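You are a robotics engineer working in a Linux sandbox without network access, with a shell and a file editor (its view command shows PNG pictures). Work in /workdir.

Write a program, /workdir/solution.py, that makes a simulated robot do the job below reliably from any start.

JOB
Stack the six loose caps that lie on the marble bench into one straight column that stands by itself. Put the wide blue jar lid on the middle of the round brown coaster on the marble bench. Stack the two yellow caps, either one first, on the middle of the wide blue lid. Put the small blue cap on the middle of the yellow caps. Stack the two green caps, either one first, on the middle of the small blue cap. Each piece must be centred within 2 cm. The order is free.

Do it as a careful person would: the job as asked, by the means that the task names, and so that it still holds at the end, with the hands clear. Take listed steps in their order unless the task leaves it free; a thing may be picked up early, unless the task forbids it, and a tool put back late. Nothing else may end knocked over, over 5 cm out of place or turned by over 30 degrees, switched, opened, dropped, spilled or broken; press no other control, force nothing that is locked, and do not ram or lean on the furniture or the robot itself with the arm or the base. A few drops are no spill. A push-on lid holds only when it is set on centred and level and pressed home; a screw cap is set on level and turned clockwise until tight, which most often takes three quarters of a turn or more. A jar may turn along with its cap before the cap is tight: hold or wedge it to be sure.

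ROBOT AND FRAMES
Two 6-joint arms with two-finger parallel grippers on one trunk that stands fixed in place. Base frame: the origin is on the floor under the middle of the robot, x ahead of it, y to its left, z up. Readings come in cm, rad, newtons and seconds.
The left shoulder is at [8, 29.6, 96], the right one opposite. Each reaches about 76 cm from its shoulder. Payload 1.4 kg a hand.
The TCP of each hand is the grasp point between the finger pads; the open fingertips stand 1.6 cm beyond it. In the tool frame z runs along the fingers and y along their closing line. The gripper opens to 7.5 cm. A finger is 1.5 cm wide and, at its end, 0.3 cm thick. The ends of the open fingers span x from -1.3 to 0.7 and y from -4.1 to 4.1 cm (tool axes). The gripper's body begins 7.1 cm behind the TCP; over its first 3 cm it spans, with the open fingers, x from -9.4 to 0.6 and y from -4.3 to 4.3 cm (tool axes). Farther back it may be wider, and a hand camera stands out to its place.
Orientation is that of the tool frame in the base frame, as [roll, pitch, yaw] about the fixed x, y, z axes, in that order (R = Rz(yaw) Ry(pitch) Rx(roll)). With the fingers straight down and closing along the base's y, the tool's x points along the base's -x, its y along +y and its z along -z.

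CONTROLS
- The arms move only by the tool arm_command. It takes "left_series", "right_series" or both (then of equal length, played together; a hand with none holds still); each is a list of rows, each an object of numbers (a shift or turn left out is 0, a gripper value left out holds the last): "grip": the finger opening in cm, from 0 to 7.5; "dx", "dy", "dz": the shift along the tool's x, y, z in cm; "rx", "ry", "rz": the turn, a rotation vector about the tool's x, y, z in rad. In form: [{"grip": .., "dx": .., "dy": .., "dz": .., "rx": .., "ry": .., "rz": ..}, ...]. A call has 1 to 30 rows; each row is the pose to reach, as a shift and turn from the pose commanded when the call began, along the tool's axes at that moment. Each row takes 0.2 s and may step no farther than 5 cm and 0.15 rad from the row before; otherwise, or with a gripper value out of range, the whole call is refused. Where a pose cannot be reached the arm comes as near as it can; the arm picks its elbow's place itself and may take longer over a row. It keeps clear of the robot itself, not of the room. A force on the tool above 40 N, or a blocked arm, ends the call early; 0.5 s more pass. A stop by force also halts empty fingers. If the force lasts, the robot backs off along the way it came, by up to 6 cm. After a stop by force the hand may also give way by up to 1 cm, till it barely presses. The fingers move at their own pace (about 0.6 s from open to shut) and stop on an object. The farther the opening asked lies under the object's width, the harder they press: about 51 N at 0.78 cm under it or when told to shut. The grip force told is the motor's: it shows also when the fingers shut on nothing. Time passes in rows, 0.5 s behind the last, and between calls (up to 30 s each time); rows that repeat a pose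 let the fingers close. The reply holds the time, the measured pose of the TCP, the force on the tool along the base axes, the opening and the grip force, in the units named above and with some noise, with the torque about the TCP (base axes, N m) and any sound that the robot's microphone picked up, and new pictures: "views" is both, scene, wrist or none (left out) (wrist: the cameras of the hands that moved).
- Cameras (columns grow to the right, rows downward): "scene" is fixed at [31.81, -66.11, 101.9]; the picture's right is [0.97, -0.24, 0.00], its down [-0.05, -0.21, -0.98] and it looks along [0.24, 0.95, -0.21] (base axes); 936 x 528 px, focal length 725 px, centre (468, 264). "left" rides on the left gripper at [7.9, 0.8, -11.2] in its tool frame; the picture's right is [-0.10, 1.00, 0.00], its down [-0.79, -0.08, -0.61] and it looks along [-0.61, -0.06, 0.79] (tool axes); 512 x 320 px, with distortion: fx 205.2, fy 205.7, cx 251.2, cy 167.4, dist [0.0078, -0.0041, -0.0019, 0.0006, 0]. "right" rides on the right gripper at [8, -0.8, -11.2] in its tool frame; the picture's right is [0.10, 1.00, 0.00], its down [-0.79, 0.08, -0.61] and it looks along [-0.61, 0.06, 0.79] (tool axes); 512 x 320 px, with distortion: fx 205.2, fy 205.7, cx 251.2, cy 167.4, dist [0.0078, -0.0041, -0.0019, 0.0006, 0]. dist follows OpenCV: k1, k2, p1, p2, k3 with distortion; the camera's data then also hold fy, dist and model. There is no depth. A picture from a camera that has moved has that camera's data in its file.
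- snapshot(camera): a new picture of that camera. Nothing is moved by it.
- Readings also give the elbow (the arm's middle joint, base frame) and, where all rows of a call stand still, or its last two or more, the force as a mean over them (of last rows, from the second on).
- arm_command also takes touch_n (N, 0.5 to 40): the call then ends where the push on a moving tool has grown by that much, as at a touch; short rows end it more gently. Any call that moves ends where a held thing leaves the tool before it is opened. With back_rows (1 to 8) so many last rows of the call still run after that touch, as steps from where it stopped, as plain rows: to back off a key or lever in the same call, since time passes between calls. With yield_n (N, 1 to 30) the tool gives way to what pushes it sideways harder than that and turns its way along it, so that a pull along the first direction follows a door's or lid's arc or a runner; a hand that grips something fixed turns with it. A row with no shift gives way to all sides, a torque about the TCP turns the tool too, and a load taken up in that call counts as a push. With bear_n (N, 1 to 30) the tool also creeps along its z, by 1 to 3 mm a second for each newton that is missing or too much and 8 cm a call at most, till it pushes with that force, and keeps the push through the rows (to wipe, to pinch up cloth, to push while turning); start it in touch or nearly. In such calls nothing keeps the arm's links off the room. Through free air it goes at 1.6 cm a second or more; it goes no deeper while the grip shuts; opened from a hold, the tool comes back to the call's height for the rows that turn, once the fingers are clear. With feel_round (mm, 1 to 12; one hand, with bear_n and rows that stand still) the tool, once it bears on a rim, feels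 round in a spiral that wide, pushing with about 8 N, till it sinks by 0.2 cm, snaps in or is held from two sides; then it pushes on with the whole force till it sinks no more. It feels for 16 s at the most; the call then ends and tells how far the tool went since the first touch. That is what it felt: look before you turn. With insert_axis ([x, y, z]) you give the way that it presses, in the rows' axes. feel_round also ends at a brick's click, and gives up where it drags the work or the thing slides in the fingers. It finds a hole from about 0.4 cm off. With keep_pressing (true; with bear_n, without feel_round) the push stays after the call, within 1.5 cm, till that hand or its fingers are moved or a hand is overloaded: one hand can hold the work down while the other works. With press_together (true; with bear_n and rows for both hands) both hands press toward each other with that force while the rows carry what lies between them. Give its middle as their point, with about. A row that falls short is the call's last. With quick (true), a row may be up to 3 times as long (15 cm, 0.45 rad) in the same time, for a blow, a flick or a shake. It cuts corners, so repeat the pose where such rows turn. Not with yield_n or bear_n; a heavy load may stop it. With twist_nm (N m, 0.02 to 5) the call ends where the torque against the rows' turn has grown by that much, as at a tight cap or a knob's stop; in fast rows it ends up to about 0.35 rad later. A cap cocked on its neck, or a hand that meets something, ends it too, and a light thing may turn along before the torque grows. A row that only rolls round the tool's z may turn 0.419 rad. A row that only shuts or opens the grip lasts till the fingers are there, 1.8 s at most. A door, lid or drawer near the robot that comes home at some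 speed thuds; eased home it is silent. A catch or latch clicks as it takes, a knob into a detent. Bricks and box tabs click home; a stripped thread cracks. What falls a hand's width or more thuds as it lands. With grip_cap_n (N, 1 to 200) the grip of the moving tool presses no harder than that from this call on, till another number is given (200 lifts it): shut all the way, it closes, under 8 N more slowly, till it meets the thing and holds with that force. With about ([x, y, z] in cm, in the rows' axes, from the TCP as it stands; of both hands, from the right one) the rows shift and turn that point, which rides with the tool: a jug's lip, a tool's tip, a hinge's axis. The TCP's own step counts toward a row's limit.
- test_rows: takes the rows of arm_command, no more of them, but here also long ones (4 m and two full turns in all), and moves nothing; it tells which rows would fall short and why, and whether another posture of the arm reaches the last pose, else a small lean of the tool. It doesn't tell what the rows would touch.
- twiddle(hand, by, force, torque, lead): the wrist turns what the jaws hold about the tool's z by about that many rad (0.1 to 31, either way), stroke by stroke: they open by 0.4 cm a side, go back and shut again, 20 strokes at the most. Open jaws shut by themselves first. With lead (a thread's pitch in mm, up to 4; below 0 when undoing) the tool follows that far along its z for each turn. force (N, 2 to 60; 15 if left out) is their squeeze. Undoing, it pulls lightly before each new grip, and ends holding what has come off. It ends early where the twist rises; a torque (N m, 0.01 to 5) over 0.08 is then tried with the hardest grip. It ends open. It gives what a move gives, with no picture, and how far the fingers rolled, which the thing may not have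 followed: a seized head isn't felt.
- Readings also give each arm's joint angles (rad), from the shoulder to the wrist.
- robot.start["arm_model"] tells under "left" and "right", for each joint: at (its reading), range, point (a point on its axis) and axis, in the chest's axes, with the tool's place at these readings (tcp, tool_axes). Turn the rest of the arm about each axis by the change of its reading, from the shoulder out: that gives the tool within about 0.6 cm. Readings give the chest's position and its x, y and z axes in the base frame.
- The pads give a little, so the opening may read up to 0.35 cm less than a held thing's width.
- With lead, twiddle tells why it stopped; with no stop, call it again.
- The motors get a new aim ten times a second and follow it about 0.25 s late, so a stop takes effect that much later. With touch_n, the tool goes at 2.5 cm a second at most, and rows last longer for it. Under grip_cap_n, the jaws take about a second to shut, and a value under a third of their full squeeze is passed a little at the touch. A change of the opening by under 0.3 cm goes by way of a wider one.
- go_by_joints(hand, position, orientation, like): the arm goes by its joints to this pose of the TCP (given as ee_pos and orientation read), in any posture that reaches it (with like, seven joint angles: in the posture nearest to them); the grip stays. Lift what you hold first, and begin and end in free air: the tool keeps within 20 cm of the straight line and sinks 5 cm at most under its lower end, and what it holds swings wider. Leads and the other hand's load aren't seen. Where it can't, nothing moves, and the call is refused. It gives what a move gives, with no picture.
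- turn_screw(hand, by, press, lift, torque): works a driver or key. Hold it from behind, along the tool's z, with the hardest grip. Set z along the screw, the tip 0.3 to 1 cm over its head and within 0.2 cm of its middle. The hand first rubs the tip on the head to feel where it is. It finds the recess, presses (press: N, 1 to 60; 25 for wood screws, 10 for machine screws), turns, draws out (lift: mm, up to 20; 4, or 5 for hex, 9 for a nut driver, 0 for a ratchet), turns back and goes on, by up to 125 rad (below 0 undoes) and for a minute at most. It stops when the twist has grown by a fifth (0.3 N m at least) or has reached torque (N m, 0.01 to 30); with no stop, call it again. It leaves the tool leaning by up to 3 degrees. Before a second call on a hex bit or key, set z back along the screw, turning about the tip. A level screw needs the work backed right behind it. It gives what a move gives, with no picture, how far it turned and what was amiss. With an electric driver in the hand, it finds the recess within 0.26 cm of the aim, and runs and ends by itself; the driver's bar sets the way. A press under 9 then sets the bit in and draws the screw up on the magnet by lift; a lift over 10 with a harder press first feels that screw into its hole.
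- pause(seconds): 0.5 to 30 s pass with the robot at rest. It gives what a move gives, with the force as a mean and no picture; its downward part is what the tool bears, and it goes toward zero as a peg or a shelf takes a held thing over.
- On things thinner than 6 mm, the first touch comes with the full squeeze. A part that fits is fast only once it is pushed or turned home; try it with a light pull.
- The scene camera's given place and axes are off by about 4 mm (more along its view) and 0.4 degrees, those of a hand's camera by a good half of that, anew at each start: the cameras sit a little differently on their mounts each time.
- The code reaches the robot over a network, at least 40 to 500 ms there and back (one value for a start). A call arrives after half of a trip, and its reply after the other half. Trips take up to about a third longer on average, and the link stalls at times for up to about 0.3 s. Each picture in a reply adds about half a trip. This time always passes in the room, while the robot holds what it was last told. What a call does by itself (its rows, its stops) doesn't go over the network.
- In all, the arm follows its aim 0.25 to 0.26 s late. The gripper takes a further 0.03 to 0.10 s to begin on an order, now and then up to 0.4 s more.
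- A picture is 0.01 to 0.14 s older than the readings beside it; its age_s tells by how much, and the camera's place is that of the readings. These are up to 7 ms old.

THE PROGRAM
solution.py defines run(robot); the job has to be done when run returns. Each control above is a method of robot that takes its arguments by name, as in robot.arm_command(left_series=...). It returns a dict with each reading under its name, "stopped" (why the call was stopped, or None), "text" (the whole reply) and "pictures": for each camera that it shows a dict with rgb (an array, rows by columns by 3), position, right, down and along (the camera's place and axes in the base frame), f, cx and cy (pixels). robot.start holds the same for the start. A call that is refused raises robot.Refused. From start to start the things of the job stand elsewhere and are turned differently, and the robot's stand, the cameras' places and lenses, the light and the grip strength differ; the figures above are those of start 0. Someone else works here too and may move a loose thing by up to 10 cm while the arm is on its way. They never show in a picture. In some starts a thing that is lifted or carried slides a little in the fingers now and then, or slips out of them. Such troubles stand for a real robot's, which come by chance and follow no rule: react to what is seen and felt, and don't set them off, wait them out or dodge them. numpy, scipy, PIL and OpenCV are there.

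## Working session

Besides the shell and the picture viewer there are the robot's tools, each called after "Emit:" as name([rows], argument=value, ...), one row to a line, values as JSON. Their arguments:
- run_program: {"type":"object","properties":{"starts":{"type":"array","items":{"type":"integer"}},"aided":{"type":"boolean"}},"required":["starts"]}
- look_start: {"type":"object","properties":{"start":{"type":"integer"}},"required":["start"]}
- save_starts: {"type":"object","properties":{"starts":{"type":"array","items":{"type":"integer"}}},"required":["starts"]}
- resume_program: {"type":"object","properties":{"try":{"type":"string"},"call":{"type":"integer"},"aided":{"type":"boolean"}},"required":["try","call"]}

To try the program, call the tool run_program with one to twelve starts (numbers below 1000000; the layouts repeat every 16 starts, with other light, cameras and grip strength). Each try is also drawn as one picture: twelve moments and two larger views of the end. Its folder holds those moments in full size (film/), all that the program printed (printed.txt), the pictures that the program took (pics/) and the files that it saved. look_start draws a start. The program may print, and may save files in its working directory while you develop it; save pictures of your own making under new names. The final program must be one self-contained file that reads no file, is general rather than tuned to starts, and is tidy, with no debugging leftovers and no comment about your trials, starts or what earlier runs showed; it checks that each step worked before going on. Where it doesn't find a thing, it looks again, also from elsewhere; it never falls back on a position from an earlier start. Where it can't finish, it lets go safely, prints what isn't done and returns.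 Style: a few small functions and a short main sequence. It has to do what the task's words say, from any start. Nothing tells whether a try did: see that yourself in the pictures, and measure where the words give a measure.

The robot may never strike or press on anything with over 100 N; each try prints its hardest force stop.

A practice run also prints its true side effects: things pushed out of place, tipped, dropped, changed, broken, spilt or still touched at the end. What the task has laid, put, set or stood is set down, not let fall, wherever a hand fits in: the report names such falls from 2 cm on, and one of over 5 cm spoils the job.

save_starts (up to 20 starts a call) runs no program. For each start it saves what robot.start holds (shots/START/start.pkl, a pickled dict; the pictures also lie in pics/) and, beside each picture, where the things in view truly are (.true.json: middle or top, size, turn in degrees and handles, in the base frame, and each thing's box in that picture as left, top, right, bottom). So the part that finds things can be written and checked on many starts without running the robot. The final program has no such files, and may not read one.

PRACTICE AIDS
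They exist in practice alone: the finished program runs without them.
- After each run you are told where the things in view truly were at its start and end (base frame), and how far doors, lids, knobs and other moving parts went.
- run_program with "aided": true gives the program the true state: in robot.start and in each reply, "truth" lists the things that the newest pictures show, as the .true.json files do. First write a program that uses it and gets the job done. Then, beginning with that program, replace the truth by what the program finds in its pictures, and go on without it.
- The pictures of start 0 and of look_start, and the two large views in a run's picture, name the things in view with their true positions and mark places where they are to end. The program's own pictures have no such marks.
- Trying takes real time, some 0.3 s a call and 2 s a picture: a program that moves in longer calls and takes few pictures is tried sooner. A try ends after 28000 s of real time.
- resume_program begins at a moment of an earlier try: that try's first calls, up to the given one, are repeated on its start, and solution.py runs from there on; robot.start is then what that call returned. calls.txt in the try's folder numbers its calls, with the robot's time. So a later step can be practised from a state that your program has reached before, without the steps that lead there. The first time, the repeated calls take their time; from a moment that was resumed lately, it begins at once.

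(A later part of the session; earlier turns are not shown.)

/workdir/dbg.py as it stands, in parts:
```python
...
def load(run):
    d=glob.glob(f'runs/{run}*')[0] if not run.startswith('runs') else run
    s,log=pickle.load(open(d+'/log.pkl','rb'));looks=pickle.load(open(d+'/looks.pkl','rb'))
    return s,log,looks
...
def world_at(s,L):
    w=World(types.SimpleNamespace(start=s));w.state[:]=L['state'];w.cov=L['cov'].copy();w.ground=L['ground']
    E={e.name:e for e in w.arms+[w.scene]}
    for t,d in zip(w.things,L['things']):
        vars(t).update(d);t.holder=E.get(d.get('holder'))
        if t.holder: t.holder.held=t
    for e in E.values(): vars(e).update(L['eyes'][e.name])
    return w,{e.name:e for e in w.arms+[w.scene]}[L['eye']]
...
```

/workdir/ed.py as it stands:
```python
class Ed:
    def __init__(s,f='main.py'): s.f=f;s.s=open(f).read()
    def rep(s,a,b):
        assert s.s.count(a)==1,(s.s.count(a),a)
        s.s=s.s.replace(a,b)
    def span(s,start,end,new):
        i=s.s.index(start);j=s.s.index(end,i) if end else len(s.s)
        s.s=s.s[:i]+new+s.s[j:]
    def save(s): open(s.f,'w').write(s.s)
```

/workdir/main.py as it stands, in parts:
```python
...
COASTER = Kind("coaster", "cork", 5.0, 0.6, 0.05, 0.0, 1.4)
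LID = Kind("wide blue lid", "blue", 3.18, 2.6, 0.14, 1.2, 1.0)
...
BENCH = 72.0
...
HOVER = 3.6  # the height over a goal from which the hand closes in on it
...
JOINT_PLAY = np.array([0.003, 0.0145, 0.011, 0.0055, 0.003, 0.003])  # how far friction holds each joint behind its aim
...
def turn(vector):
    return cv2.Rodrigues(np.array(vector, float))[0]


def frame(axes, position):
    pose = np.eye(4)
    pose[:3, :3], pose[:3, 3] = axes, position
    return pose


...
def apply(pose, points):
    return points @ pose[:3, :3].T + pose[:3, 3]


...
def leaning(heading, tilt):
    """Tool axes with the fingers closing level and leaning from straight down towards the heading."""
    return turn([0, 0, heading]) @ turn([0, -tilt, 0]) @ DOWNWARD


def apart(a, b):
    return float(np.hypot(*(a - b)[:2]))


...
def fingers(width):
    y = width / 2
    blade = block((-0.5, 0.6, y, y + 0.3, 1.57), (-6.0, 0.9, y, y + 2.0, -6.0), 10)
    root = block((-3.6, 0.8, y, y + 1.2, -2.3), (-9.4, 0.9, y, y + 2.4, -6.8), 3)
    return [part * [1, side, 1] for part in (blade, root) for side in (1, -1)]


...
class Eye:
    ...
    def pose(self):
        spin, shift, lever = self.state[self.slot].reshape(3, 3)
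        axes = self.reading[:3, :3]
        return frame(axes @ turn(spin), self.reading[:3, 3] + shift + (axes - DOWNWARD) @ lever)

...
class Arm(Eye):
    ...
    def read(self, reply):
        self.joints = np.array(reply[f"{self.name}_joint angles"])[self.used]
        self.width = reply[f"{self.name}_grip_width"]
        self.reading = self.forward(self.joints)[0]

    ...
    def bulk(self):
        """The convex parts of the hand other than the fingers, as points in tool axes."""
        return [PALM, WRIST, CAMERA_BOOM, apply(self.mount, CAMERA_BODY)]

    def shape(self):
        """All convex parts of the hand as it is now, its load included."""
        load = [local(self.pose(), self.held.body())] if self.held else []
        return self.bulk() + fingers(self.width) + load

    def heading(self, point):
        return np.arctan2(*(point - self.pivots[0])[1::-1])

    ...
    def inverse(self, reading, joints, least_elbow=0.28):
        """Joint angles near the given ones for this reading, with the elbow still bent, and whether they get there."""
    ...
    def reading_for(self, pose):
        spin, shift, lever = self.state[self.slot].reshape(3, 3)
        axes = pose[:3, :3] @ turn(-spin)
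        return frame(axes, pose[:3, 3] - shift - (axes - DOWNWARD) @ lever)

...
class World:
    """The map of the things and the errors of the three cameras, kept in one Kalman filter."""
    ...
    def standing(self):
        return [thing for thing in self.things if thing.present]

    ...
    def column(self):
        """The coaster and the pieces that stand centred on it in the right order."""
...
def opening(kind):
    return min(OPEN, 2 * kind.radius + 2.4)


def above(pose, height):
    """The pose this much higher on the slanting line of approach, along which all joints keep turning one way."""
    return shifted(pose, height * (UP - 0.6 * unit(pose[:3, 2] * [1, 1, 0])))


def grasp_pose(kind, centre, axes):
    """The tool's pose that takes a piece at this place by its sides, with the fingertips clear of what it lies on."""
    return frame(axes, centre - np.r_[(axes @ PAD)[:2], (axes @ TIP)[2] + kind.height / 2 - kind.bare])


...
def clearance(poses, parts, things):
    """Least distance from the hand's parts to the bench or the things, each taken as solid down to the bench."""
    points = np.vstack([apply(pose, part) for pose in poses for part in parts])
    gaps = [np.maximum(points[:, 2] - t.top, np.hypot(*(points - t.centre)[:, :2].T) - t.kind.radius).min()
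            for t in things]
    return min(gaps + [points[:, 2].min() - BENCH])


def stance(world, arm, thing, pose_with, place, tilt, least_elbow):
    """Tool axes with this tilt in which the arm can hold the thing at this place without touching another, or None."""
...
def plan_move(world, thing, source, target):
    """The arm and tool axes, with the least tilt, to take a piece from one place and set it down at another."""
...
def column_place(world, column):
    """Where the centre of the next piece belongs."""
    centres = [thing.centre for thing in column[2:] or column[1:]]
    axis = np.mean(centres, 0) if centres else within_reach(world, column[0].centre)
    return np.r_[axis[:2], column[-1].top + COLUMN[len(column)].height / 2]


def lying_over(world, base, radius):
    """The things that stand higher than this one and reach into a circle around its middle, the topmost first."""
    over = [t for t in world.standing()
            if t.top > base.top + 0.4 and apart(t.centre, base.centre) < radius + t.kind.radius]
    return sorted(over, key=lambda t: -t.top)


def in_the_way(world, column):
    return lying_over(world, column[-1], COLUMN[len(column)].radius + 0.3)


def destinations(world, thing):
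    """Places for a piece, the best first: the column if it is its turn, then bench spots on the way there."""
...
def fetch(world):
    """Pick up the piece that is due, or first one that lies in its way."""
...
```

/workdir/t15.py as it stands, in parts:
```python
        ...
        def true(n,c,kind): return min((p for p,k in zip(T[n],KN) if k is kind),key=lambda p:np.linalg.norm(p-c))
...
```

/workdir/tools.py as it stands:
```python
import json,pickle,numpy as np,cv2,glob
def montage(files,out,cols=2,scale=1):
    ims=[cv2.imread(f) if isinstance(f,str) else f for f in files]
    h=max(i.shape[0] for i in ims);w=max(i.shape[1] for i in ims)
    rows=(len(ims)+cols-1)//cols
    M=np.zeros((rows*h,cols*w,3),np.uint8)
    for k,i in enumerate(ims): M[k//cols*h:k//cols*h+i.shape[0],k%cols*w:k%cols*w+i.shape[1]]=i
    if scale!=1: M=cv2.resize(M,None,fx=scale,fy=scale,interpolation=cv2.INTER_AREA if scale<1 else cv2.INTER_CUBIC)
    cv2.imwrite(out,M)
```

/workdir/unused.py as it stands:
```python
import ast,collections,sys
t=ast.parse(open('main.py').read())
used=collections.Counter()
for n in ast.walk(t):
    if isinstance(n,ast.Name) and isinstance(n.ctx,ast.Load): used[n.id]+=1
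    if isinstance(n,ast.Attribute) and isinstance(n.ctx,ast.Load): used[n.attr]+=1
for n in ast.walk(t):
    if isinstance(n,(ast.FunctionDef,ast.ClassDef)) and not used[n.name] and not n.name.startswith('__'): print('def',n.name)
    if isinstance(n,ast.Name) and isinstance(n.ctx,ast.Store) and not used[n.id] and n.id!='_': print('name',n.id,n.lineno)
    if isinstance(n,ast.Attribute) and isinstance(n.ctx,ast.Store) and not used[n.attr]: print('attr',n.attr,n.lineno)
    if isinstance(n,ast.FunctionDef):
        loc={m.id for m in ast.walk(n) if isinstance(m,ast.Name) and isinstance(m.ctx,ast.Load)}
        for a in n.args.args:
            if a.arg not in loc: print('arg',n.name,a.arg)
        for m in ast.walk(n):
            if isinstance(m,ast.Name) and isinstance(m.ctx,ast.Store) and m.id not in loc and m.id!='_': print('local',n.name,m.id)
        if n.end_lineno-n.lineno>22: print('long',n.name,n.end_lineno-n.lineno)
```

View /workdir/runs/022_start50/film.png

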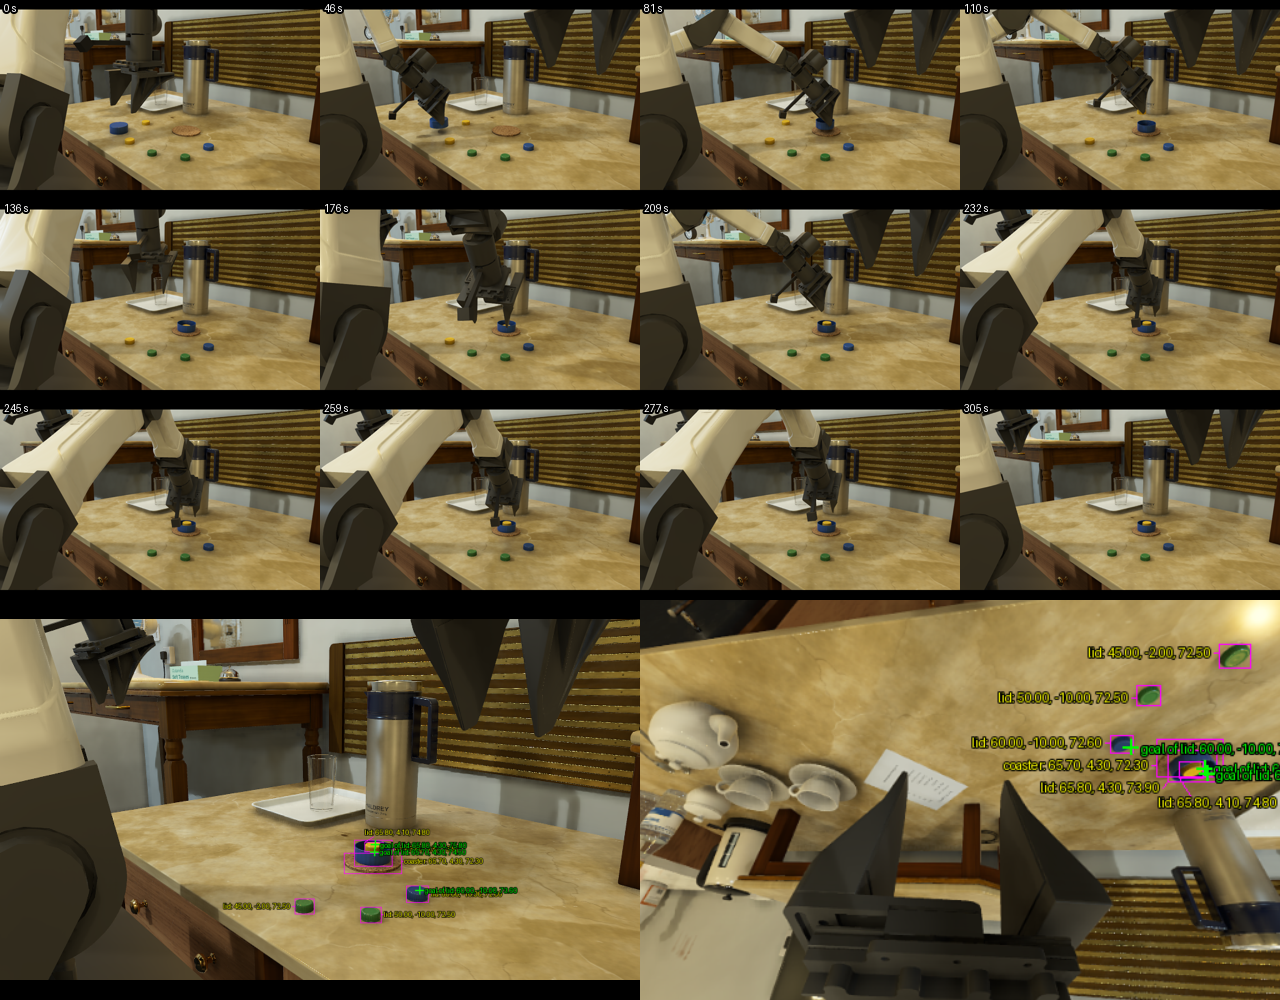

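```bash
cd /workdir && grep -n -B22 -A14 '!!' runs/022_start44/trace.txt | cut -c1-260 | sed -n 1,90p; echo; grep -v "mv#" runs/022_start46/trace.txt | grep -A30 "FAULT slip" | cut -c1-220
```

```text
72-  look#86 left CL^.... [66.75  6.15 80.74] load [ 0.35 -0.    1.32] pitch 49 est-true [-0.33  0.22 -0.01] tilt 6 
73-    mv#87 miss [-0. -1.  1.] q3 0.99
74-  look#88 left CL^.... [67.53  5.72 79.3 ] load [ 0.34 -0.    1.35] pitch 49 est-true [-0.33  0.18  0.05] tilt 6 
75-  look#89 scene CL^YBGG  load [ 0.34 -0.    1.35] pitch 49 est-true [-0.32  0.18  0.05] tilt 6 
76-    mv#90 miss [ 0. -0. -0.] q3 0.91
77-  look#91 left CL^.... [68.06  5.39 78.12] load [ 0.34 -0.    1.36] pitch 49 est-true [-0.39  0.25 -0.04] tilt 6 
78-  look#92 scene CL^YBGG  load [ 0.33 -0.    1.37] pitch 49 est-true [-0.37  0.25 -0.03] tilt 6 
79-    mv#93 miss [1. 1. 1.] q3 0.84
80-  look#94 left CL^.... [68.49  5.14 77.19] load [ 0.31 -0.01  1.38] pitch 49 est-true [-0.32  0.18  0.04] tilt 6 
81-  look#95 scene CL^YBGG  load [ 0.32 -0.01  1.38] pitch 49 est-true [-0.32  0.18  0.04] tilt 6 
82-    grip#96 5.4 -> 5.47
83-  look#99 scene CLYYBGG    
84-  look#100 left CLY.B.. [65.52  6.27 81.76]   
85-MAP 3 C[70.07  4.87 72.3 ] L[69.46  4.84 73.88] Y[69.43  4.75 75.85] Y[44.64  9.17 72.66] B[59.63 -9.81 72.66] G[44.63 -1.8  72.57] G[49.63 -9.78 72.53]
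86-PICK #100 t=127.8 yellow cap [44.64  9.17 72.66] left tilt 52 swing 0
87-    grip#102 5.4 -> 5.47
88-  look#103 scene CLYYBGG    
89-  look#104 left CL.YBGG [41.81 10.75 77.46]   
90-    mv#105 miss [-0. -1.  3.] q3 2.37
91-  look#106 left CL.Y.GG [42.73 10.17 75.66]   
92-    mv#107 miss [-1. -1.  3.] q3 2.33
93-  look#108 left CL.Y.GG [43.44  9.93 74.42]   
94:  !! 109 arm_command stopped in row 1 (left hand): the force on the tool passed its limit at 40 N (the readings are from after the stop); the commanded pose is now the measured one []
95-MISHAP 109 the left arm stopped: stopped in row 1 (left hand): the force on the tool passed its limit at 40 N (the readings are from after the stop); the commanded pose is now the measured one
96-RECOVER 109
97-    grip#110 5.4 -> 5.44
98-  look#113 left CL.Y.GG [42.36 10.49 76.  ]   
99-  look#114 scene CLYYBGG    
100-MAP 3 C[70.09  4.89 72.29] L[69.47  4.83 73.88] Y[69.45  4.77 75.86] Y[44.63  9.21 72.65] B[59.64 -9.81 72.66] G[44.64 -1.79 72.57] G[49.63 -9.77 72.53]
101-PICK #114 t=143.9 yellow cap [44.63  9.21 72.65] left tilt 52 swing 0
102-    grip#117 5.4 -> 5.47
103-  look#118 scene CLYYBGG    
104-  look#119 left CL.YBGG [41.84 10.76 77.4 ]   
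105-    mv#120 miss [1. 0. 3.] q3 2.38
106-  look#121 left CL.Y.GG [42.68 10.29 75.57]   
107-    mv#122 miss [0. 1. 2.] q3 2.34
108-  look#123 left CL.Y.GG [43.32  9.84 74.45]   

FAULT slip yellow cap [62.17 -5.97 78.41]
MISHAP 139 the yellow cap has slipped out of the fingers
RECOVER 139
    grip#140 5.4 -> 5.39
  look#143 right CLYY... [59.92 -6.94 81.59]   found Y[67.9  -2.75 72.65]
  look#144 scene CLYYBGG    
MAP 3 C[72.24 -8.3  72.28] L[72.38 -8.28 73.86] Y[72.47 -8.49 75.85] Y[68.   -2.7  72.65] B[ 65.1  -20.    72.63] G[ 50.02 -12.05  72.55] G[ 55.1  -20.07  72.56]
MISHAP 144 no yellow cap can be reached
RECOVER 144
    grip#145 5.4 -> 5.39
  look#148 right CLYY... [58.35 -7.66 83.77]   
  look#149 scene CLYYBGG    
MAP 3 C[72.22 -8.3  72.28] L[72.38 -8.28 73.86] Y[72.46 -8.5  75.85] Y[67.99 -2.7  72.65] B[ 65.1  -20.01  72.63] G[ 50.02 -12.06  72.55] G[ 55.1  -20.07  72.56]
MISHAP 149 no yellow cap can be reached
RECOVER 149
    grip#150 5.4 -> 5.39
  look#153 right CLYY... [56.92 -8.28 86.15]   
  look#154 scene CLYYBGG    
MAP 3 C[72.22 -8.3  72.28] L[72.37 -8.28 73.86] Y[72.46 -8.5  75.85] Y[68.   -2.71 72.65] B[ 65.1  -20.01  72.63] G[ 50.02 -12.06  72.55] G[ 55.1  -20.08  72.56]
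MISHAP 154 no yellow cap can be reached
RECOVER 154
    grip#155 5.4 -> 5.39
  look#158 right CLYY... [55.47 -8.92 88.72]   
  look#159 scene CLYYBGG    
MAP 3 C[72.21 -8.3  72.28] L[72.37 -8.28 73.86] Y[72.45 -8.49 75.85] Y[67.99 -2.71 72.65] B[ 65.1  -20.01  72.63] G[ 50.02 -12.06  72.55] G[ 55.1  -20.08  72.56]
MISHAP 159 no yellow cap can be reached
RECOVER 159
    grip#160 5.4 -> 5.39
  look#162 right CLYY... [55.5  -8.91 88.75]   
  look#163 scene CLYYBGG    
MAP 3 C[72.22 -8.31 72.28] L[72.37 -8.28 73.86] Y[72.45 -8.49 75.85] Y[67.99 -2.71 72.65] B[ 65.1  -20.01  72.63] G[ 50.02 -12.06  72.55] G[ 55.1  -20.08  72.56]
```

```bash
cd /workdir && python - <<'EOF'
from dbg import *
s,log,looks=load('022_start44')
for n in list(range(101,112))+list(range(116,128)):
    name,k,r=log[n-1]
    if name!='snapshot':
        print(n,name,len(k.get('left_series',[])),r['left_ee_pos'],np.round(r['left_orientation'],2),'F',r['left_ft_force'],'T',r['left_torque'],'elbow',r['left_elbow'],r['left_joint angles'])
print(log[108][1])
for n in (108,123,125):
    L=next(l for l in looks if l['n']==n);w,eye=world_at(s,L);a=w.arms[0]
    a.read(log[n-1][2]) if 'left_joint angles' in log[n-1][2] else 0
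    print(n,[round(apply(a.pose(),p)[:,2].min()-72,2) for p in a.shape()],np.degrees(w.state[a.slot][:3]),a.mount[:3,3])
L=next(l for l in looks if l['n']==108);w,eye=world_at(s,L);a=w.arms[0];a.read(log[108][2]);print('at stop',[round(apply(a.pose(),p)[:,2].min()-72,2) for p in a.shape()])
EOF
sed -n 108,116p runs/022_start44/trace.txt | cut -c1-200; grep -c . runs/022_start44/calls.txt; ls runs/022_start44/film; ls runs/022_start44/pics | sed -n 1,400p | grep -E "^(1[0-4][0-9]).*png" | tr '\n' ' '
```

```text
101 arm_command 13 [42.35, 10.64, 76.69] [-3.1   0.87  2.7 ] F [4.4, -2.0, -3.9] T [0.02, 0.09, -0.03] elbow [19.81, 22.81, 118.59] [0.483, 0.539, 0.0, 2.431, -0.698, 1.564, 0.028]
102 arm_command 2 [42.34, 10.63, 76.67] [-3.1   0.87  2.7 ] F [3.3, 0.4, -2.0] T [0.01, 0.07, -0.06] elbow [19.81, 22.81, 118.59] [0.483, 0.539, 0.0, 2.431, -0.698, 1.564, 0.028]
105 arm_command 3 [43.33, 10.17, 74.82] [-3.1   0.86  2.7 ] F [-4.1, 1.2, 4.2] T [0.06, 0.11, 0.04] elbow [21.69, 21.81, 117.32] [0.48, 0.635, 0.0, 2.374, -0.73, 1.557, 0.024]
107 arm_command 2 [44.03, 9.94, 73.57] [-3.1   0.86  2.7 ] F [-2.5, 1.6, 2.6] T [0.06, 0.09, -0.02] elbow [22.89, 21.2, 116.2] [0.478, 0.7, 0.0, 2.335, -0.757, 1.56, 0.024]
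109 arm_command 1 [44.36, 9.64, 72.74] [-3.1   0.87  2.7 ] F [0.1, 0.4, 0.4] T [0.02, 0.0, 0.02] elbow [23.6, 20.81, 115.51] [0.482, 0.74, 0.0, 2.314, -0.784, 1.559, 0.026]
110 arm_command 2 [44.36, 9.65, 72.74] [-3.1   0.87  2.7 ] F [0.3, -0.7, 0.5] T [0.0, 0.01, -0.01] elbow [23.6, 20.81, 115.51] [0.482, 0.74, 0.0, 2.314, -0.784, 1.559, 0.026]
111 arm_command 3 [42.95, 10.41, 75.18] [-3.1   0.87  2.7 ] F [2.2, -1.1, -4.4] T [-0.05, -0.13, -0.04] elbow [21.3, 22.0, 117.5] [0.48, 0.616, 0.0, 2.403, -0.752, 1.559, 0.024]
116 arm_command 1 [42.41, 10.72, 76.56] [-3.1   0.87  2.7 ] F [2.9, -0.6, -4.0] T [-0.06, -0.06, -0.03] elbow [19.91, 22.81, 118.61] [0.48, 0.545, 0.0, 2.431, -0.709, 1.559, 0.024]
117 arm_command 2 [42.41, 10.72, 76.56] [-3.1   0.87  2.7 ] F [2.3, -0.6, -2.5] T [-0.02, -0.07, -0.03] elbow [19.91, 22.81, 118.61] [0.48, 0.545, 0.0, 2.433, -0.709, 1.559, 0.024]
120 arm_command 3 [43.18, 10.19, 74.75] [-3.1   0.86  2.7 ] F [-1.3, 1.2, 2.9] T [0.03, 0.09, -0.03] elbow [21.68, 21.8, 117.21] [0.482, 0.635, 0.0, 2.379, -0.735, 1.559, 0.026]
122 arm_command 2 [43.84, 9.72, 73.57] [-3.1   0.86  2.7 ] F [-2.4, 1.7, 2.2] T [0.02, 0.07, -0.04] elbow [22.81, 21.19, 116.2] [0.485, 0.696, 0.0, 2.337, -0.756, 1.56, 0.026]
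124 arm_command 2 [44.39, 9.62, 72.73] [-3.1   0.87  2.71] F [-2.0, 0.7, 3.7] T [0.04, 0.07, -0.01] elbow [23.59, 20.81, 115.41] [0.48, 0.742, 0.0, 2.314, -0.789, 1.56, 0.03]
126 arm_command 2 [44.57, 9.56, 72.73] [-3.1   0.87  2.71] F [-1.3, -0.4, 2.2] T [0.01, -0.01, 0.02] elbow [23.72, 20.8, 115.39] [0.48, 0.745, 0.0, 2.309, -0.789, 1.56, 0.03]
127 arm_command 3 [44.39, 9.61, 74.93] [-3.1   0.88  2.7 ] F [2.0, -0.7, -3.2] T [-0.07, -0.08, 0.0] elbow [22.0, 21.6, 116.89] [0.482, 0.654, 0.0, 2.33, -0.723, 1.56, 0.03]
{'left_series': [{'dx': 0.3880239986311005, 'dy': -0.35383386765860814, 'dz': 1.0232697793944894, 'rx': 0.010202251533825167, 'ry': -0.0004684016681522934, 'rz': 0.0036982895702138536}]}
108 [np.float64(5.36), np.float64(9.57), np.float64(3.54), np.float64(1.63), np.float64(0.9), np.float64(0.89), np.float64(3.15), np.float64(3.14)] [-0.06 -2.04  1.97] [  8.     0.91 -11.01]
123 [np.float64(5.47), np.float64(9.68), np.float64(3.63), np.float64(1.73), np.float64(1.0), np.float64(1.0), np.float64(3.25), np.float64(3.25)] [-0.09 -2.04  1.88] [  8.     0.91 -11.01]
125 [np.float64(4.61), np.float64(8.8), np.float64(2.7), np.float64(0.8), np.float64(0.2), np.float64(0.21), np.float64(2.41), np.float64(2.43)] [-0.1  -1.98  1.91] [  8.     0.91 -11.01]
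at stop [np.float64(4.6), np.float64(8.79), np.float64(2.7), np.float64(0.79), np.float64(0.17), np.float64(0.17), np.float64(2.4), np.float64(2.4)]
  look#123 left CL.Y.GG [43.32  9.84 74.45]   
    mv#124 miss [-1. -1.  1.] q3 2.31
  look#125 left CL.Y.G. [43.8   9.62 73.61]   
    grip#126 0.0 -> 3.09
  look#128 left CLY^BGG [43.76  9.64 75.79] load [0.3  0.01 1.23] pitch 52 est-true [-0.43  0.27 -0.  ] tilt 0 
  look#129 scene CLY^BGG  load [0.25 0.02 1.24] pitch 52 est-true [-0.39  0.28  0.03] tilt 0 
SET #129 [69.47  4.82 77.15] tilt 55 swing 0
  look#131 scene CLY^BGG  load [0.26 0.02 1.25] pitch 52 est-true [-0.23  0.29 -0.  ] tilt 3 
  look#132 left CLY^... [66.53  5.61 81.89] load [0.16 0.02 1.27] pitch 52 est-true [-0.28  0.27  0.03] tilt 3 
261
00_0s.png
01_46s.png
02_84s.png
03_115s.png
04_149s.png
05_182s.png
06_206s.png
07_237s.png
08_249s.png
09_269s.png
10_290s.png
11_305s.png
100_scene.png 102_left.png 103_scene.png 105_left.png 106_scene.png 110_scene.png 111_left.png 114_scene.png 115_left.png 117_left.png 119_left.png 125_left.png 126_scene.png 130_scene.png 131_left.png 133_left.png 135_left.png 137_left.png 141_left.png 142_scene.png 144_scene.png 145_left.png 147_left.png 148_scene.png 
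```

```bash
cd /workdir && cat > t31.py <<'EOF'
import glob,re,numpy as np
rows=[];tilts=[]
for f in sorted(glob.glob('runs/01[3-9]*/trace.txt')+glob.glob('runs/02*/trace.txt')):
    L=open(f).read().split('\n');mode=None;last=None
    for l in L:
        m=re.match(r'PICK #\d+ t=\S+ (.*?) \[.* tilt (\d+)',l)
        if m: mode=(m[1],int(m[2]));ms=[]
        if l.startswith('SET'): mode=None
        m=re.match(r'\s+mv#(\d+) miss \[(.*)\] q3 (\S+)',l)
        if m and mode: ms.append(([float(x) for x in m[2].split()],float(m[3])))
        if mode and re.match(r'\s+grip#\d+ 0.0',l):
            for k in range(2,len(ms),4): rows.append((mode[1],ms[k][1],ms[k-2][0][2],ms[k-1][0][2],ms[k][0][2],'lid' in mode[0]))
R=np.array(rows);R=R[R[:,5]==0];print(len(R));print('final z miss (mm, + = low)',np.unique(R[:,4],return_counts=True));print('tilt',np.unique(R[:,0],return_counts=True))
print('prev miss',np.unique(R[:,3],return_counts=True));print(np.corrcoef(R[:,1:5].T))
for lo,hi in((0,1),(1,1.4),(1.4,1.8),(1.8,2.2),(2.2,3)):
    k=(R[:,1]>=lo)&(R[:,1]<hi);print(lo,hi,k.sum(),R[k,2:5].mean(0).round(2),R[k,2:5].std(0).round(2))
EOF
python t31.py; cat > t32.py <<'EOF'
from dbg import *
s,log,looks=load('022_start46');L=next(l for l in looks if l['n']==149);w,eye=world_at(s,L)
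t=w.things[3];print(t.centre,[apart(a.pivots[0],t.centre) for a in w.arms])
for a in w.arms:
  for tilt in range(40,61,3):
    A=leaning(a.heading(t.centre),np.radians(tilt));p=grasp_pose(t.kind,t.centre,A);path=[above(p,h) for h in (0,1,2,HOVER)];o=[x for x in w.standing() if x is not t]
    j,ok=a.inverse(a.reading_for(p),a.zero,0.05)
    print(a.name,tilt,'bulk %.2f fingers %.2f'%(clearance(path,a.bulk(),o),clearance(path,fingers(opening(t.kind)),o)),ok,'elbow %.2f'%j[2],a.limits[2])
EOF
python t32.py
```

```text
289
final z miss (mm, + = low) (array([-2., -1.,  0.,  1.,  2.,  3.]), array([ 11,  40,  98, 115,  23,   2]))
tilt (array([22., 25., 28., 31., 34., 37., 40., 43., 46., 49., 52.]), array([25,  4, 11,  3, 25, 26, 11, 11, 15, 66, 92]))
prev miss (array([-3., -2., -1.,  0.,  1.,  2.,  3.,  4.]), array([  1,   9,  26,  85, 113,  49,   5,   1]))
[[1.         0.42546131 0.50500559 0.50535544]
 [0.42546131 1.         0.26111974 0.38368864]
 [0.50500559 0.26111974 1.         0.47350632]
 [0.50535544 0.38368864 0.47350632 1.        ]]
0 1 23 [-0.52 -0.83 -0.61] [1.44 0.92 0.87]
1 1.4 46 [ 0.17  0.17 -0.39] [1.43 1.05 0.92]
1.4 1.8 90 [0.42 0.63 0.49] [1.23 1.   0.96]
1.8 2.2 86 [0.99 0.94 0.57] [0.97 0.78 0.77]
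2.2 3 44 [1.32 1.27 1.  ] [0.87 0.78 0.48]
[67.99 -2.71 72.64] [70.0895477620678, 67.732189046487]
left 40 bulk 3.97 fingers 0.32 False elbow 0.16 [0.03 3.05]
left 43 bulk 3.21 fingers 0.32 False elbow 0.23 [0.03 3.05]
left 46 bulk 2.44 fingers 0.32 False elbow 0.05 [0.03 3.05]
left 49 bulk 1.66 fingers 0.32 True elbow 0.49 [0.03 3.05]
left 52 bulk 0.88 fingers 0.32 True elbow 0.70 [0.03 3.05]
left 55 bulk -0.02 fingers 0.32 True elbow 0.83 [0.03 3.05]
left 58 bulk -0.93 fingers 0.32 True elbow 0.93 [0.03 3.05]
right 40 bulk 3.33 fingers -0.26 False elbow 0.49 [0.03 3.05]
right 43 bulk 2.46 fingers -0.26 True elbow 0.65 [0.03 3.05]
right 46 bulk 2.08 fingers -0.26 True elbow 0.82 [0.03 3.05]
right 49 bulk 1.66 fingers -0.26 True elbow 0.94 [0.03 3.05]
right 52 bulk 0.90 fingers -0.26 True elbow 1.04 [0.03 3.05]
right 55 bulk 0.02 fingers -0.26 True elbow 1.13 [0.03 3.05]
right 58 bulk -0.87 fingers -0.26 True elbow 1.20 [0.03 3.05]
```

```bash
cd /workdir && ls shots | tr '\n' ' ' | cut -c1-300; ls shots/0 shots/0/* | head -20; python -c "
import json,glob
print(open(glob.glob('shots/0/**/*scene*.true.json',recursive=True)[0]).read()[:900])"; nproc
```

```text
0 1 10 1000 1001 1002 1003 1004 1005 1006 1007 1008 1009 1010 1011 1012 1013 1014 1015 1016 1017 1018 1019 1020 1021 1022 1023 1024 1025 1026 1027 1028 1029 1030 1031 1032 1033 1034 1035 1036 1037 1038 1039 1040 1041 1042 1043 1044 1045 1046 1047 1048 1049 1050 1051 1052 1053 1054 1055 1056 1057 105
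shots/0/start.pkl

shots/0:
pics
start.pkl

shots/0/pics:
000_left.json
000_left.png
000_left.true.json
000_right.json
000_right.png
000_right.true.json
000_scene.json
000_scene.png
000_scene.true.json
{"time_s": 0.0, "things": [{"name": "lid", "centre": [53.0, 20.0, 73.3], "size": [6.6, 6.5, 2.6], "yaw": -90.0, "tilt": 0, "foot_top_z": [72.0, 74.6], "box": [440, 316, 490, 350]}, {"name": "coaster", "centre": [73.2, 6.7, 72.3], "size": [10.0, 10.0, 0.6], "yaw": 91.0, "tilt": 0, "foot_top_z": [72.0, 72.6], "box": [616, 346, 704, 380]}, {"name": "lid", "centre": [65.0, 20.0, 72.6], "size": [3.2, 3.2, 1.3], "yaw": -90.0, "tilt": 0, "foot_top_z": [72.0, 73.3], "box": [541, 323, 565, 339]}, {"name": "lid", "centre": [50.0, 9.0, 72.6], "size": [3.2, 3.2, 1.3], "yaw": -90.0, "tilt": 0, "foot_top_z": [72.0, 73.3], "box": [449, 359, 477, 380]}, {"name": "lid", "centre": [65.0, -10.0, 72.6], "size": [3.2, 3.2, 1.3], "yaw": -90.0, "tilt": 0, "foot_top_z": [72.0, 73.3], "box": [650, 414, 686, 440]}, {"name": "lid", "centre": [50.0, -2.0, 72.5], "size": [2.7, 2.7, 1.1], "yaw": -90.0, "tilt": 0, "fo
2
```

```bash
cd /workdir && cat > t33.py <<'EOF'
"""planner coverage for dropped / moved pieces"""
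from dbg import *
import collections
def setup(n):
    s=pickle.load(open(f'shots/{n}/start.pkl','rb'));T=[t for t in json.load(open(f'shots/{n}/pics/000_scene.true.json'))['things'] if t['name'] in('lid','coaster')]
    w=World(types.SimpleNamespace(start=s));P=[np.array(t['centre'],float) for t in T];P[0],P[1]=P[1],P[0]
    if len(P)<7: return None
    for t,p in zip(w.things,P): p[2]=BENCH+t.kind.height/2;w.state[t.slot]=p;t.present=t.mapped=True
    w.ground=[p.copy() for p in P];return w,P
class Done(Exception): pass
def fake_pick(world,arm,thing,*a): raise Done(arm,thing,a)
main.pick_up=fake_pick
if __name__=='__main__':
  mode=sys.argv[1];N=int(sys.argv[2]);rng=np.random.default_rng(1);res=collections.Counter();bad=[];t0=time.time();worst=0
  for n in range(16):
    r=setup(n)
    if not r: print('skip',n);continue
    w,P=r
    for _ in range(N):
        for t,p in zip(w.things,P): w.state[t.slot]=p
        k=int(rng.integers(1,7))
        for i in range(1,k): w.state[w.things[i].slot]=column_place(w,w.things[:i])
        t=w.things[k];C=P[0];r=t.kind.radius
        for _ in range(100):
            if mode=='drop': c=P[k]+(C-P[k])*rng.choice([rng.uniform(0,1),1])+np.r_[rng.normal(0,4,2),0]
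            else: a=rng.uniform(0,6.28);c=P[k]+rng.uniform(2,10)*np.array([np.cos(a),np.sin(a),0])
            under=[o for o in w.things if o is not t and apart(o.centre,c)<o.kind.radius+r]
            base=max(under,key=lambda o:o.top,default=None)
            if base is None: c[2]=BENCH+t.kind.height/2;where='bench';break
            if mode=='drop' and base.kind in(COASTER,LID) and apart(base.centre,c)<base.kind.radius-.3: c[2]=base.top+t.kind.height/2;where=base.kind.name;break
        w.state[t.slot]=c
        if t in w.column(): continue
        if k in(2,5): w.things[k+1].present=False
        t1=time.time()
        try: main.fetch(w)
        except Done as d: res[where,'ok']+=1
        except Mishap as m: res[where,'no']+=1;bad.append((n,k,where,c,'dC %.1f'%apart(c,C),'dist %.1f'%min(apart(a.pivots[0],c) for a in w.arms),'gap %.1f'%min(apart(o.centre,c)-o.kind.radius-r for o in w.things if o is not t and o.top>t.top-t.kind.height+.1)))
        worst=max(worst,time.time()-t1)
        for x in w.things: x.present=True
  print(sorted(res.items()),'time',time.time()-t0,'worst',worst)
  for b in bad[:45]: print(*b)
EOF
(timeout 550 python t33.py drop 10 > o_drop.txt &  timeout 550 python t33.py move 10 > o_move.txt; wait); cat o_drop.txt o_move.txt
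```

```text
[(('bench', 'no'), 2), (('bench', 'ok'), 158)] time 35.748353719711304 worst 8.329862594604492
1 4 bench [70.12 -3.15 72.65] dC 10.7 dist 69.5 gap 4.1
14 2 bench [71.49  6.62 72.65] dC 15.0 dist 69.5 gap 8.5Traceback (most recent call last):
  File "/workdir/t33.py", line 35, in <module>
    try: main.fetch(w)
         ~~~~~~~~~~^^^
  File "/workdir/main.py", line 919, in fetch
    raise Mishap(f"no {kind.name} can be reached" if due else f"no {kind.name} is in sight")
main.Mishap: no yellow cap can be reached

During handling of the above exception, another exception occurred:

Traceback (most recent call last):
  File "/workdir/t33.py", line 37, in <module>
    except Mishap as m: res[where,'no']+=1;bad.append((n,k,where,c,'dC %.1f'%apart(c,C),'dist %.1f'%min(apart(a.pivots[0],c) for a in w.arms),'gap %.1f'%min(apart(o.centre,c)-o.kind.radius-r for o in w.things if o is not t and o.top>t.top-t.kind.height+.1)))
                                                                                                                                                         ~~~^^^^^^^^^^^^^^^^^^^^^^^^^^^^^^^^^^^^^^^^^^^^^^^^^^^^^^^^^^^^^^^^^^^^^^^^^^^^^^^^^^^^^^^^^^^^^^^^^^^^
ValueError: min() iterable argument is empty
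```

```bash
cd /workdir && sed -i "s/'gap %.1f'%min(apart(o.centre,c)-o.kind.radius-r for o in w.things if o is not t and o.top>t.top-t.kind.height+.1))/'gap %.1f'%min([apart(o.centre,c)-o.kind.radius-r for o in w.things if o is not t and o.top>t.top-t.kind.height+.1],default=9))/" t33.py && (timeout 550 python t33.py drop 20 > o_drop.txt &  timeout 550 python t33.py move 40 > o_move.txt; wait); cat o_drop.txt o_move.txt
```

```text
[(('bench', 'no'), 27), (('bench', 'ok'), 251), (('coaster', 'no'), 2), (('coaster', 'ok'), 25), (('wide blue lid', 'no'), 1), (('wide blue lid', 'ok'), 12)] time 360.1445641517639 worst 16.7549045085907
0 2 wide blue lid [74.05  7.57 75.85] dC 1.2 dist 71.7 gap 9.0
0 5 bench [71.14  0.11 72.55] dC 6.9 dist 71.7 gap 0.6
0 5 bench [76.24  0.1  72.55] dC 7.3 dist 76.3 gap 0.9
0 2 bench [80.21  6.25 72.65] dC 7.0 dist 77.9 gap 0.5
0 3 bench [75.86 12.8  72.65] dC 6.7 dist 72.0 gap 0.1
0 5 bench [75.67 16.89 72.55] dC 10.5 dist 70.9 gap 4.2
1 4 bench [77.78  3.24 72.65] dC 9.1 dist 76.6 gap 2.6
1 2 bench [68.1  -0.58 72.65] dC 8.2 dist 68.7 gap 1.7
2 6 bench [76.95  0.46 72.55] dC 11.9 dist 76.9 gap 5.6
2 2 bench [67.64 10.7  72.65] dC 6.7 dist 64.6 gap 0.2
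2 2 bench [71.03 -1.12 72.65] dC 7.6 dist 71.2 gap 1.1
3 6 bench [65.27 -7.42 72.55] dC 6.6 dist 63.4 gap 0.3
4 4 bench [76.81 -1.99 72.65] dC 10.4 dist 76.2 gap 3.9
5 2 bench [72.96 -3.43 72.65] dC 7.7 dist 72.0 gap 1.2
5 5 coaster [66.67 -5.53 73.15] dC 4.6 dist 65.4 gap 0.1
5 3 bench [72.23 -5.13 72.65] dC 7.8 dist 70.8 gap 1.2
6 6 bench [ 71.22 -10.02  72.55] dC 6.8 dist 68.2 gap 0.4
6 5 bench [75.32 -5.17 72.55] dC 6.4 dist 73.7 gap 0.1
7 2 bench [68.74  0.92 72.65] dC 6.6 dist 69.1 gap 0.1
7 6 bench [69.01  1.74 72.55] dC 7.4 dist 69.1 gap 1.1
7 2 bench [77.38 -9.63 72.65] dC 9.3 dist 74.2 gap 2.8
7 6 coaster [71.51 -1.99 73.15] dC 4.5 dist 71.3 gap 0.0
7 2 bench [75.34 -4.02 72.65] dC 6.7 dist 74.1 gap 0.1
7 2 bench [67.75  0.81 72.65] dC 6.6 dist 68.3 gap 0.1
12 4 bench [71.26 -2.38 72.65] dC 7.1 dist 70.9 gap 0.6
12 4 bench [70.66 -7.95 72.65] dC 12.6 dist 68.3 gap 6.1
12 4 bench [71.61 11.4  72.65] dC 6.8 dist 68.2 gap 0.3
12 5 bench [75.39 -5.01 72.55] dC 10.9 dist 73.7 gap 4.6
14 4 bench [84.51 -8.41 72.65] dC 12.3 dist 81.4 gap 5.8
14 2 bench [75.76 -1.72 72.65] dC 7.6 dist 75.3 gap 1.0
[(('bench', 'no'), 4), (('bench', 'ok'), 636)] time 110.20276308059692 worst 9.12195634841919
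0 4 bench [70.12 -3.15 72.65] dC 10.3 dist 69.5 gap 3.8
0 4 bench [72.3  -8.87 72.65] dC 15.6 dist 69.6 gap 9.1
0 4 bench [ 72.51 -14.22  72.65] dC 20.9 dist 68.4 gap 14.4
14 2 bench [72.76 15.9  72.65] dC 24.3 dist 68.2 gap 17.8
```

```bash
cd /workdir && cat > t34.py <<'EOF'
from dbg import *
D=[]
for d in sorted(glob.glob('runs/01[3-6]*')+glob.glob('runs/02*')):
    try: s,log=pickle.load(open(d+'/log.pkl','rb'))
    except Exception: continue
    w=World(types.SimpleNamespace(start=s));A={a.name:a for a in w.arms};aim={n:None for n in A}
    fine={int(x) for x in __import__('re').findall(r'mv#(\d+)',open(d+'/trace.txt').read())}
    if 'FAULT slip' in open(d+'/trace.txt').read(): pass
    for i,(name,k,r) in enumerate(log,1):
        if name=='snapshot': continue
        a=A[k.get('hand') or ('left' if 'left_series' in k else 'right')];q0=a.joints;a.read(r)
        if name=='go_by_joints': aim[a.name]=frame(Rotation.from_euler('xyz',k['orientation']).as_matrix(),k['position']);continue
        if aim[a.name] is None: continue
        if r['stopped']: aim[a.name]=None;continue
        row=k[a.name+'_series'][-1];aim[a.name]=aim[a.name]@frame(turn([row.get(c,0) for c in('rx','ry','rz')]),[row.get(c,0) for c in('dx','dy','dz')])
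        if i in fine:
            qa,ok=a.inverse(aim[a.name],a.joints,0.05)
            if ok: D.append(np.r_[qa-a.joints,a.joints-q0,a.joints,apart(a.reading[:3,3],a.pivots[0]),len(k[a.name+'_series']),hash(d)%10000,a.name=='left',a.width<4.5])
D=np.array(D);pickle.dump(D,open('lag.pkl','wb'));print(len(D))
for j in range(6):
    m=abs(D[:,6+j])>0.012;x=D[m,j]*np.sign(D[m,6+j]);R=D[m,18];sg=np.sign(D[m,6+j])
    for sgn in (1,-1):
        print('joint',j,'dir',sgn,*['%d-%d: %.1f±%.1f (%d)'%(lo,hi,1e3*x[k].mean(),1e3*x[k].std(),k.sum()) for lo,hi in((20,40),(40,48),(48,56),(56,63),(63,80)) if (k:=(R>=lo)&(R<hi)&(sg==sgn)).sum()>5],sep=' | ')
EOF
python t34.py
```

```text
2281
joint | 0 | dir | 1
joint | 0 | dir | -1
joint | 1 | dir | 1 | 20-40: 9.0±2.6 (36) | 40-48: 10.5±2.6 (363) | 48-56: 12.6±3.4 (456) | 56-63: 14.0±3.5 (547) | 63-80: 15.0±3.8 (760)
joint | 1 | dir | -1 | 40-48: 11.7±3.7 (12) | 48-56: 16.8±4.1 (18) | 56-63: 18.1±2.7 (22) | 63-80: 20.9±2.8 (29)
joint | 2 | dir | 1 | 40-48: 3.6±2.7 (8) | 48-56: 1.5±5.4 (12) | 56-63: 5.9±5.7 (21) | 63-80: 9.5±5.8 (20)
joint | 2 | dir | -1 | 20-40: 9.0±3.9 (36) | 40-48: 7.5±3.5 (363) | 48-56: 9.2±6.4 (463) | 56-63: 10.4±7.1 (557) | 63-80: 12.0±8.1 (774)
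joint | 3 | dir | 1 | 40-48: 9.5±3.4 (8) | 48-56: 2.0±6.1 (25) | 56-63: 1.0±5.1 (51) | 63-80: 4.3±6.3 (269)
joint | 3 | dir | -1 | 20-40: 4.0±4.3 (36) | 40-48: 7.7±5.1 (333) | 48-56: 4.6±6.0 (198) | 56-63: 2.7±5.0 (70) | 63-80: 3.9±7.1 (50)
joint | 4 | dir | 1 | 63-80: 4.1±3.5 (7)
joint | 4 | dir | -1 | 48-56: 4.2±3.3 (8) | 63-80: 6.1±3.5 (7)
joint | 5 | dir | 1
joint | 5 | dir | -1
```

```bash
cd /workdir && python - <<'EOF'
from ed import Ed
e=Ed()
e.rep('''JOINT_PLAY = np.array([0.003, 0.0145, 0.011, 0.0055, 0.003, 0.003])  # how far friction holds each joint behind its aim
''','''''')
e.rep('''STRAINED = ((0.7, 0.15), (0.5, 0.2))
''','''STRAINED = ((0.7, 0.15), (0.5, 0.2))
STRETCHED = 0.4  # least bend of the elbow for a piece that can be got at in no other way
''')
e.rep('''    def move(self, pose, stride=2.0):
''','''    def play(self, reading):
        """How far friction holds each joint behind its aim; at shoulder and elbow it grows with the reach."""
        reach = apart(reading[:3, 3], self.pivots[0])
        return np.array([0.003, 0.00023 * reach, 0.000175 * reach, 0.0055, 0.003, 0.003])

    def move(self, pose, stride=2.0):
''')
e.rep('''        count = int(min(max(length / stride, angle / 0.07) + 1, 30))
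        joints, lead, rows = self.joints, self.aim - self.joints, []
''','''        count = int(np.clip(max(length / stride, angle / 0.07) + 1, 2, 30))
        joints, lead, play, rows = self.joints, self.aim - self.joints, self.play(end), []
''')
e.rep("np.clip(lead + 10 * step, -JOINT_PLAY, JOINT_PLAY)","np.clip(lead + 10 * step, -play, play)")
e.rep('''def plan_move(world, thing, source, target):
''','''def plan_move(world, thing, source, target, stretch=False):
''')
e.rep('''                    axes = stance(world, arm, thing, partial(grasp_pose, thing.kind), source, tilt, bend)
''','''                    pose_with = partial(grasp_pose, thing.kind)
                    axes = stance(world, arm, thing, pose_with, source, tilt, STRETCHED if stretch else bend)
''')
e.rep('''    for thing in in_the_way(world, column)[:1] or due:
        thing = (lying_over(world, thing, thing.kind.radius - 0.3) + [thing])[0]
        for place, _ in destinations(world, thing):
            plan = plan_move(world, thing, thing.centre, place)
''','''    for stretch, thing in product((False, True), in_the_way(world, column)[:1] or due):
        thing = (lying_over(world, thing, thing.kind.radius - 0.3) + [thing])[0]
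        for place, _ in destinations(world, thing):
            plan = plan_move(world, thing, thing.centre, place, stretch)
''')
e.rep('''from functools import partial
''','''from functools import partial
from itertools import product
''')
e.save()
EOF
python unused.py; awk 'length>120' main.py; (timeout 570 python t33.py drop 15 > o_drop.txt &  timeout 570 python t33.py move 40 > o_move.txt; wait); cat o_drop.txt o_move.txt; cat main.py dev.py > solution.py
```

```text
def run
[(('bench', 'no'), 18), (('bench', 'ok'), 188), (('coaster', 'no'), 2), (('coaster', 'ok'), 22), (('wide blue lid', 'ok'), 7)] time 458.6432583332062 worst 31.54622197151184
0 5 bench [71.14  0.11 72.55] dC 6.9 dist 71.7 gap 0.6
0 5 bench [76.24  0.1  72.55] dC 7.3 dist 76.3 gap 0.9
1 2 bench [76.71  7.05 72.65] dC 7.0 dist 74.3 gap 0.5
1 3 bench [72.36 13.6  72.65] dC 6.7 dist 68.4 gap 0.1
2 4 bench [73.78  0.04 72.65] dC 9.1 dist 74.1 gap 2.6
2 6 bench [76.95  0.46 72.55] dC 11.9 dist 76.9 gap 5.6
4 5 bench [73.6   7.17 72.55] dC 6.5 dist 71.4 gap 0.2
5 3 bench [67.88 -7.48 72.65] dC 6.8 dist 65.9 gap 0.3
5 4 bench [74.31 -6.79 72.65] dC 10.4 dist 72.2 gap 3.9
7 1 bench [75.63  0.54 73.3 ] dC 9.2 dist 75.6 gap 1.0
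7 5 bench [68.51  0.63 72.55] dC 6.3 dist 69.1 gap 0.0
7 5 bench [74.42 -8.9  72.55] dC 6.4 dist 71.6 gap 0.1
7 4 bench [ 75.8  -10.81  72.65] dC 8.6 dist 72.4 gap 2.1
9 6 coaster [63.11  3.61 73.15] dC 4.5 dist 62.9 gap 0.0
12 5 bench [76.27 -3.12 72.55] dC 9.8 dist 75.2 gap 3.5
13 5 coaster [63.63  3.69 73.15] dC 4.5 dist 63.4 gap 0.0
13 4 bench [67.08 -4.03 72.65] dC 7.8 dist 66.4 gap 1.3
14 6 bench [77.54  0.75 72.55] dC 10.6 dist 77.3 gap 4.3
14 2 bench [74.67  2.29 72.65] dC 11.0 dist 74.0 gap 4.5
14 3 bench [69.61 -1.83 72.65] dC 7.1 dist 69.6 gap 0.5
[(('bench', 'ok'), 640)] time 112.1251208782196 worst 9.532978534698486
```

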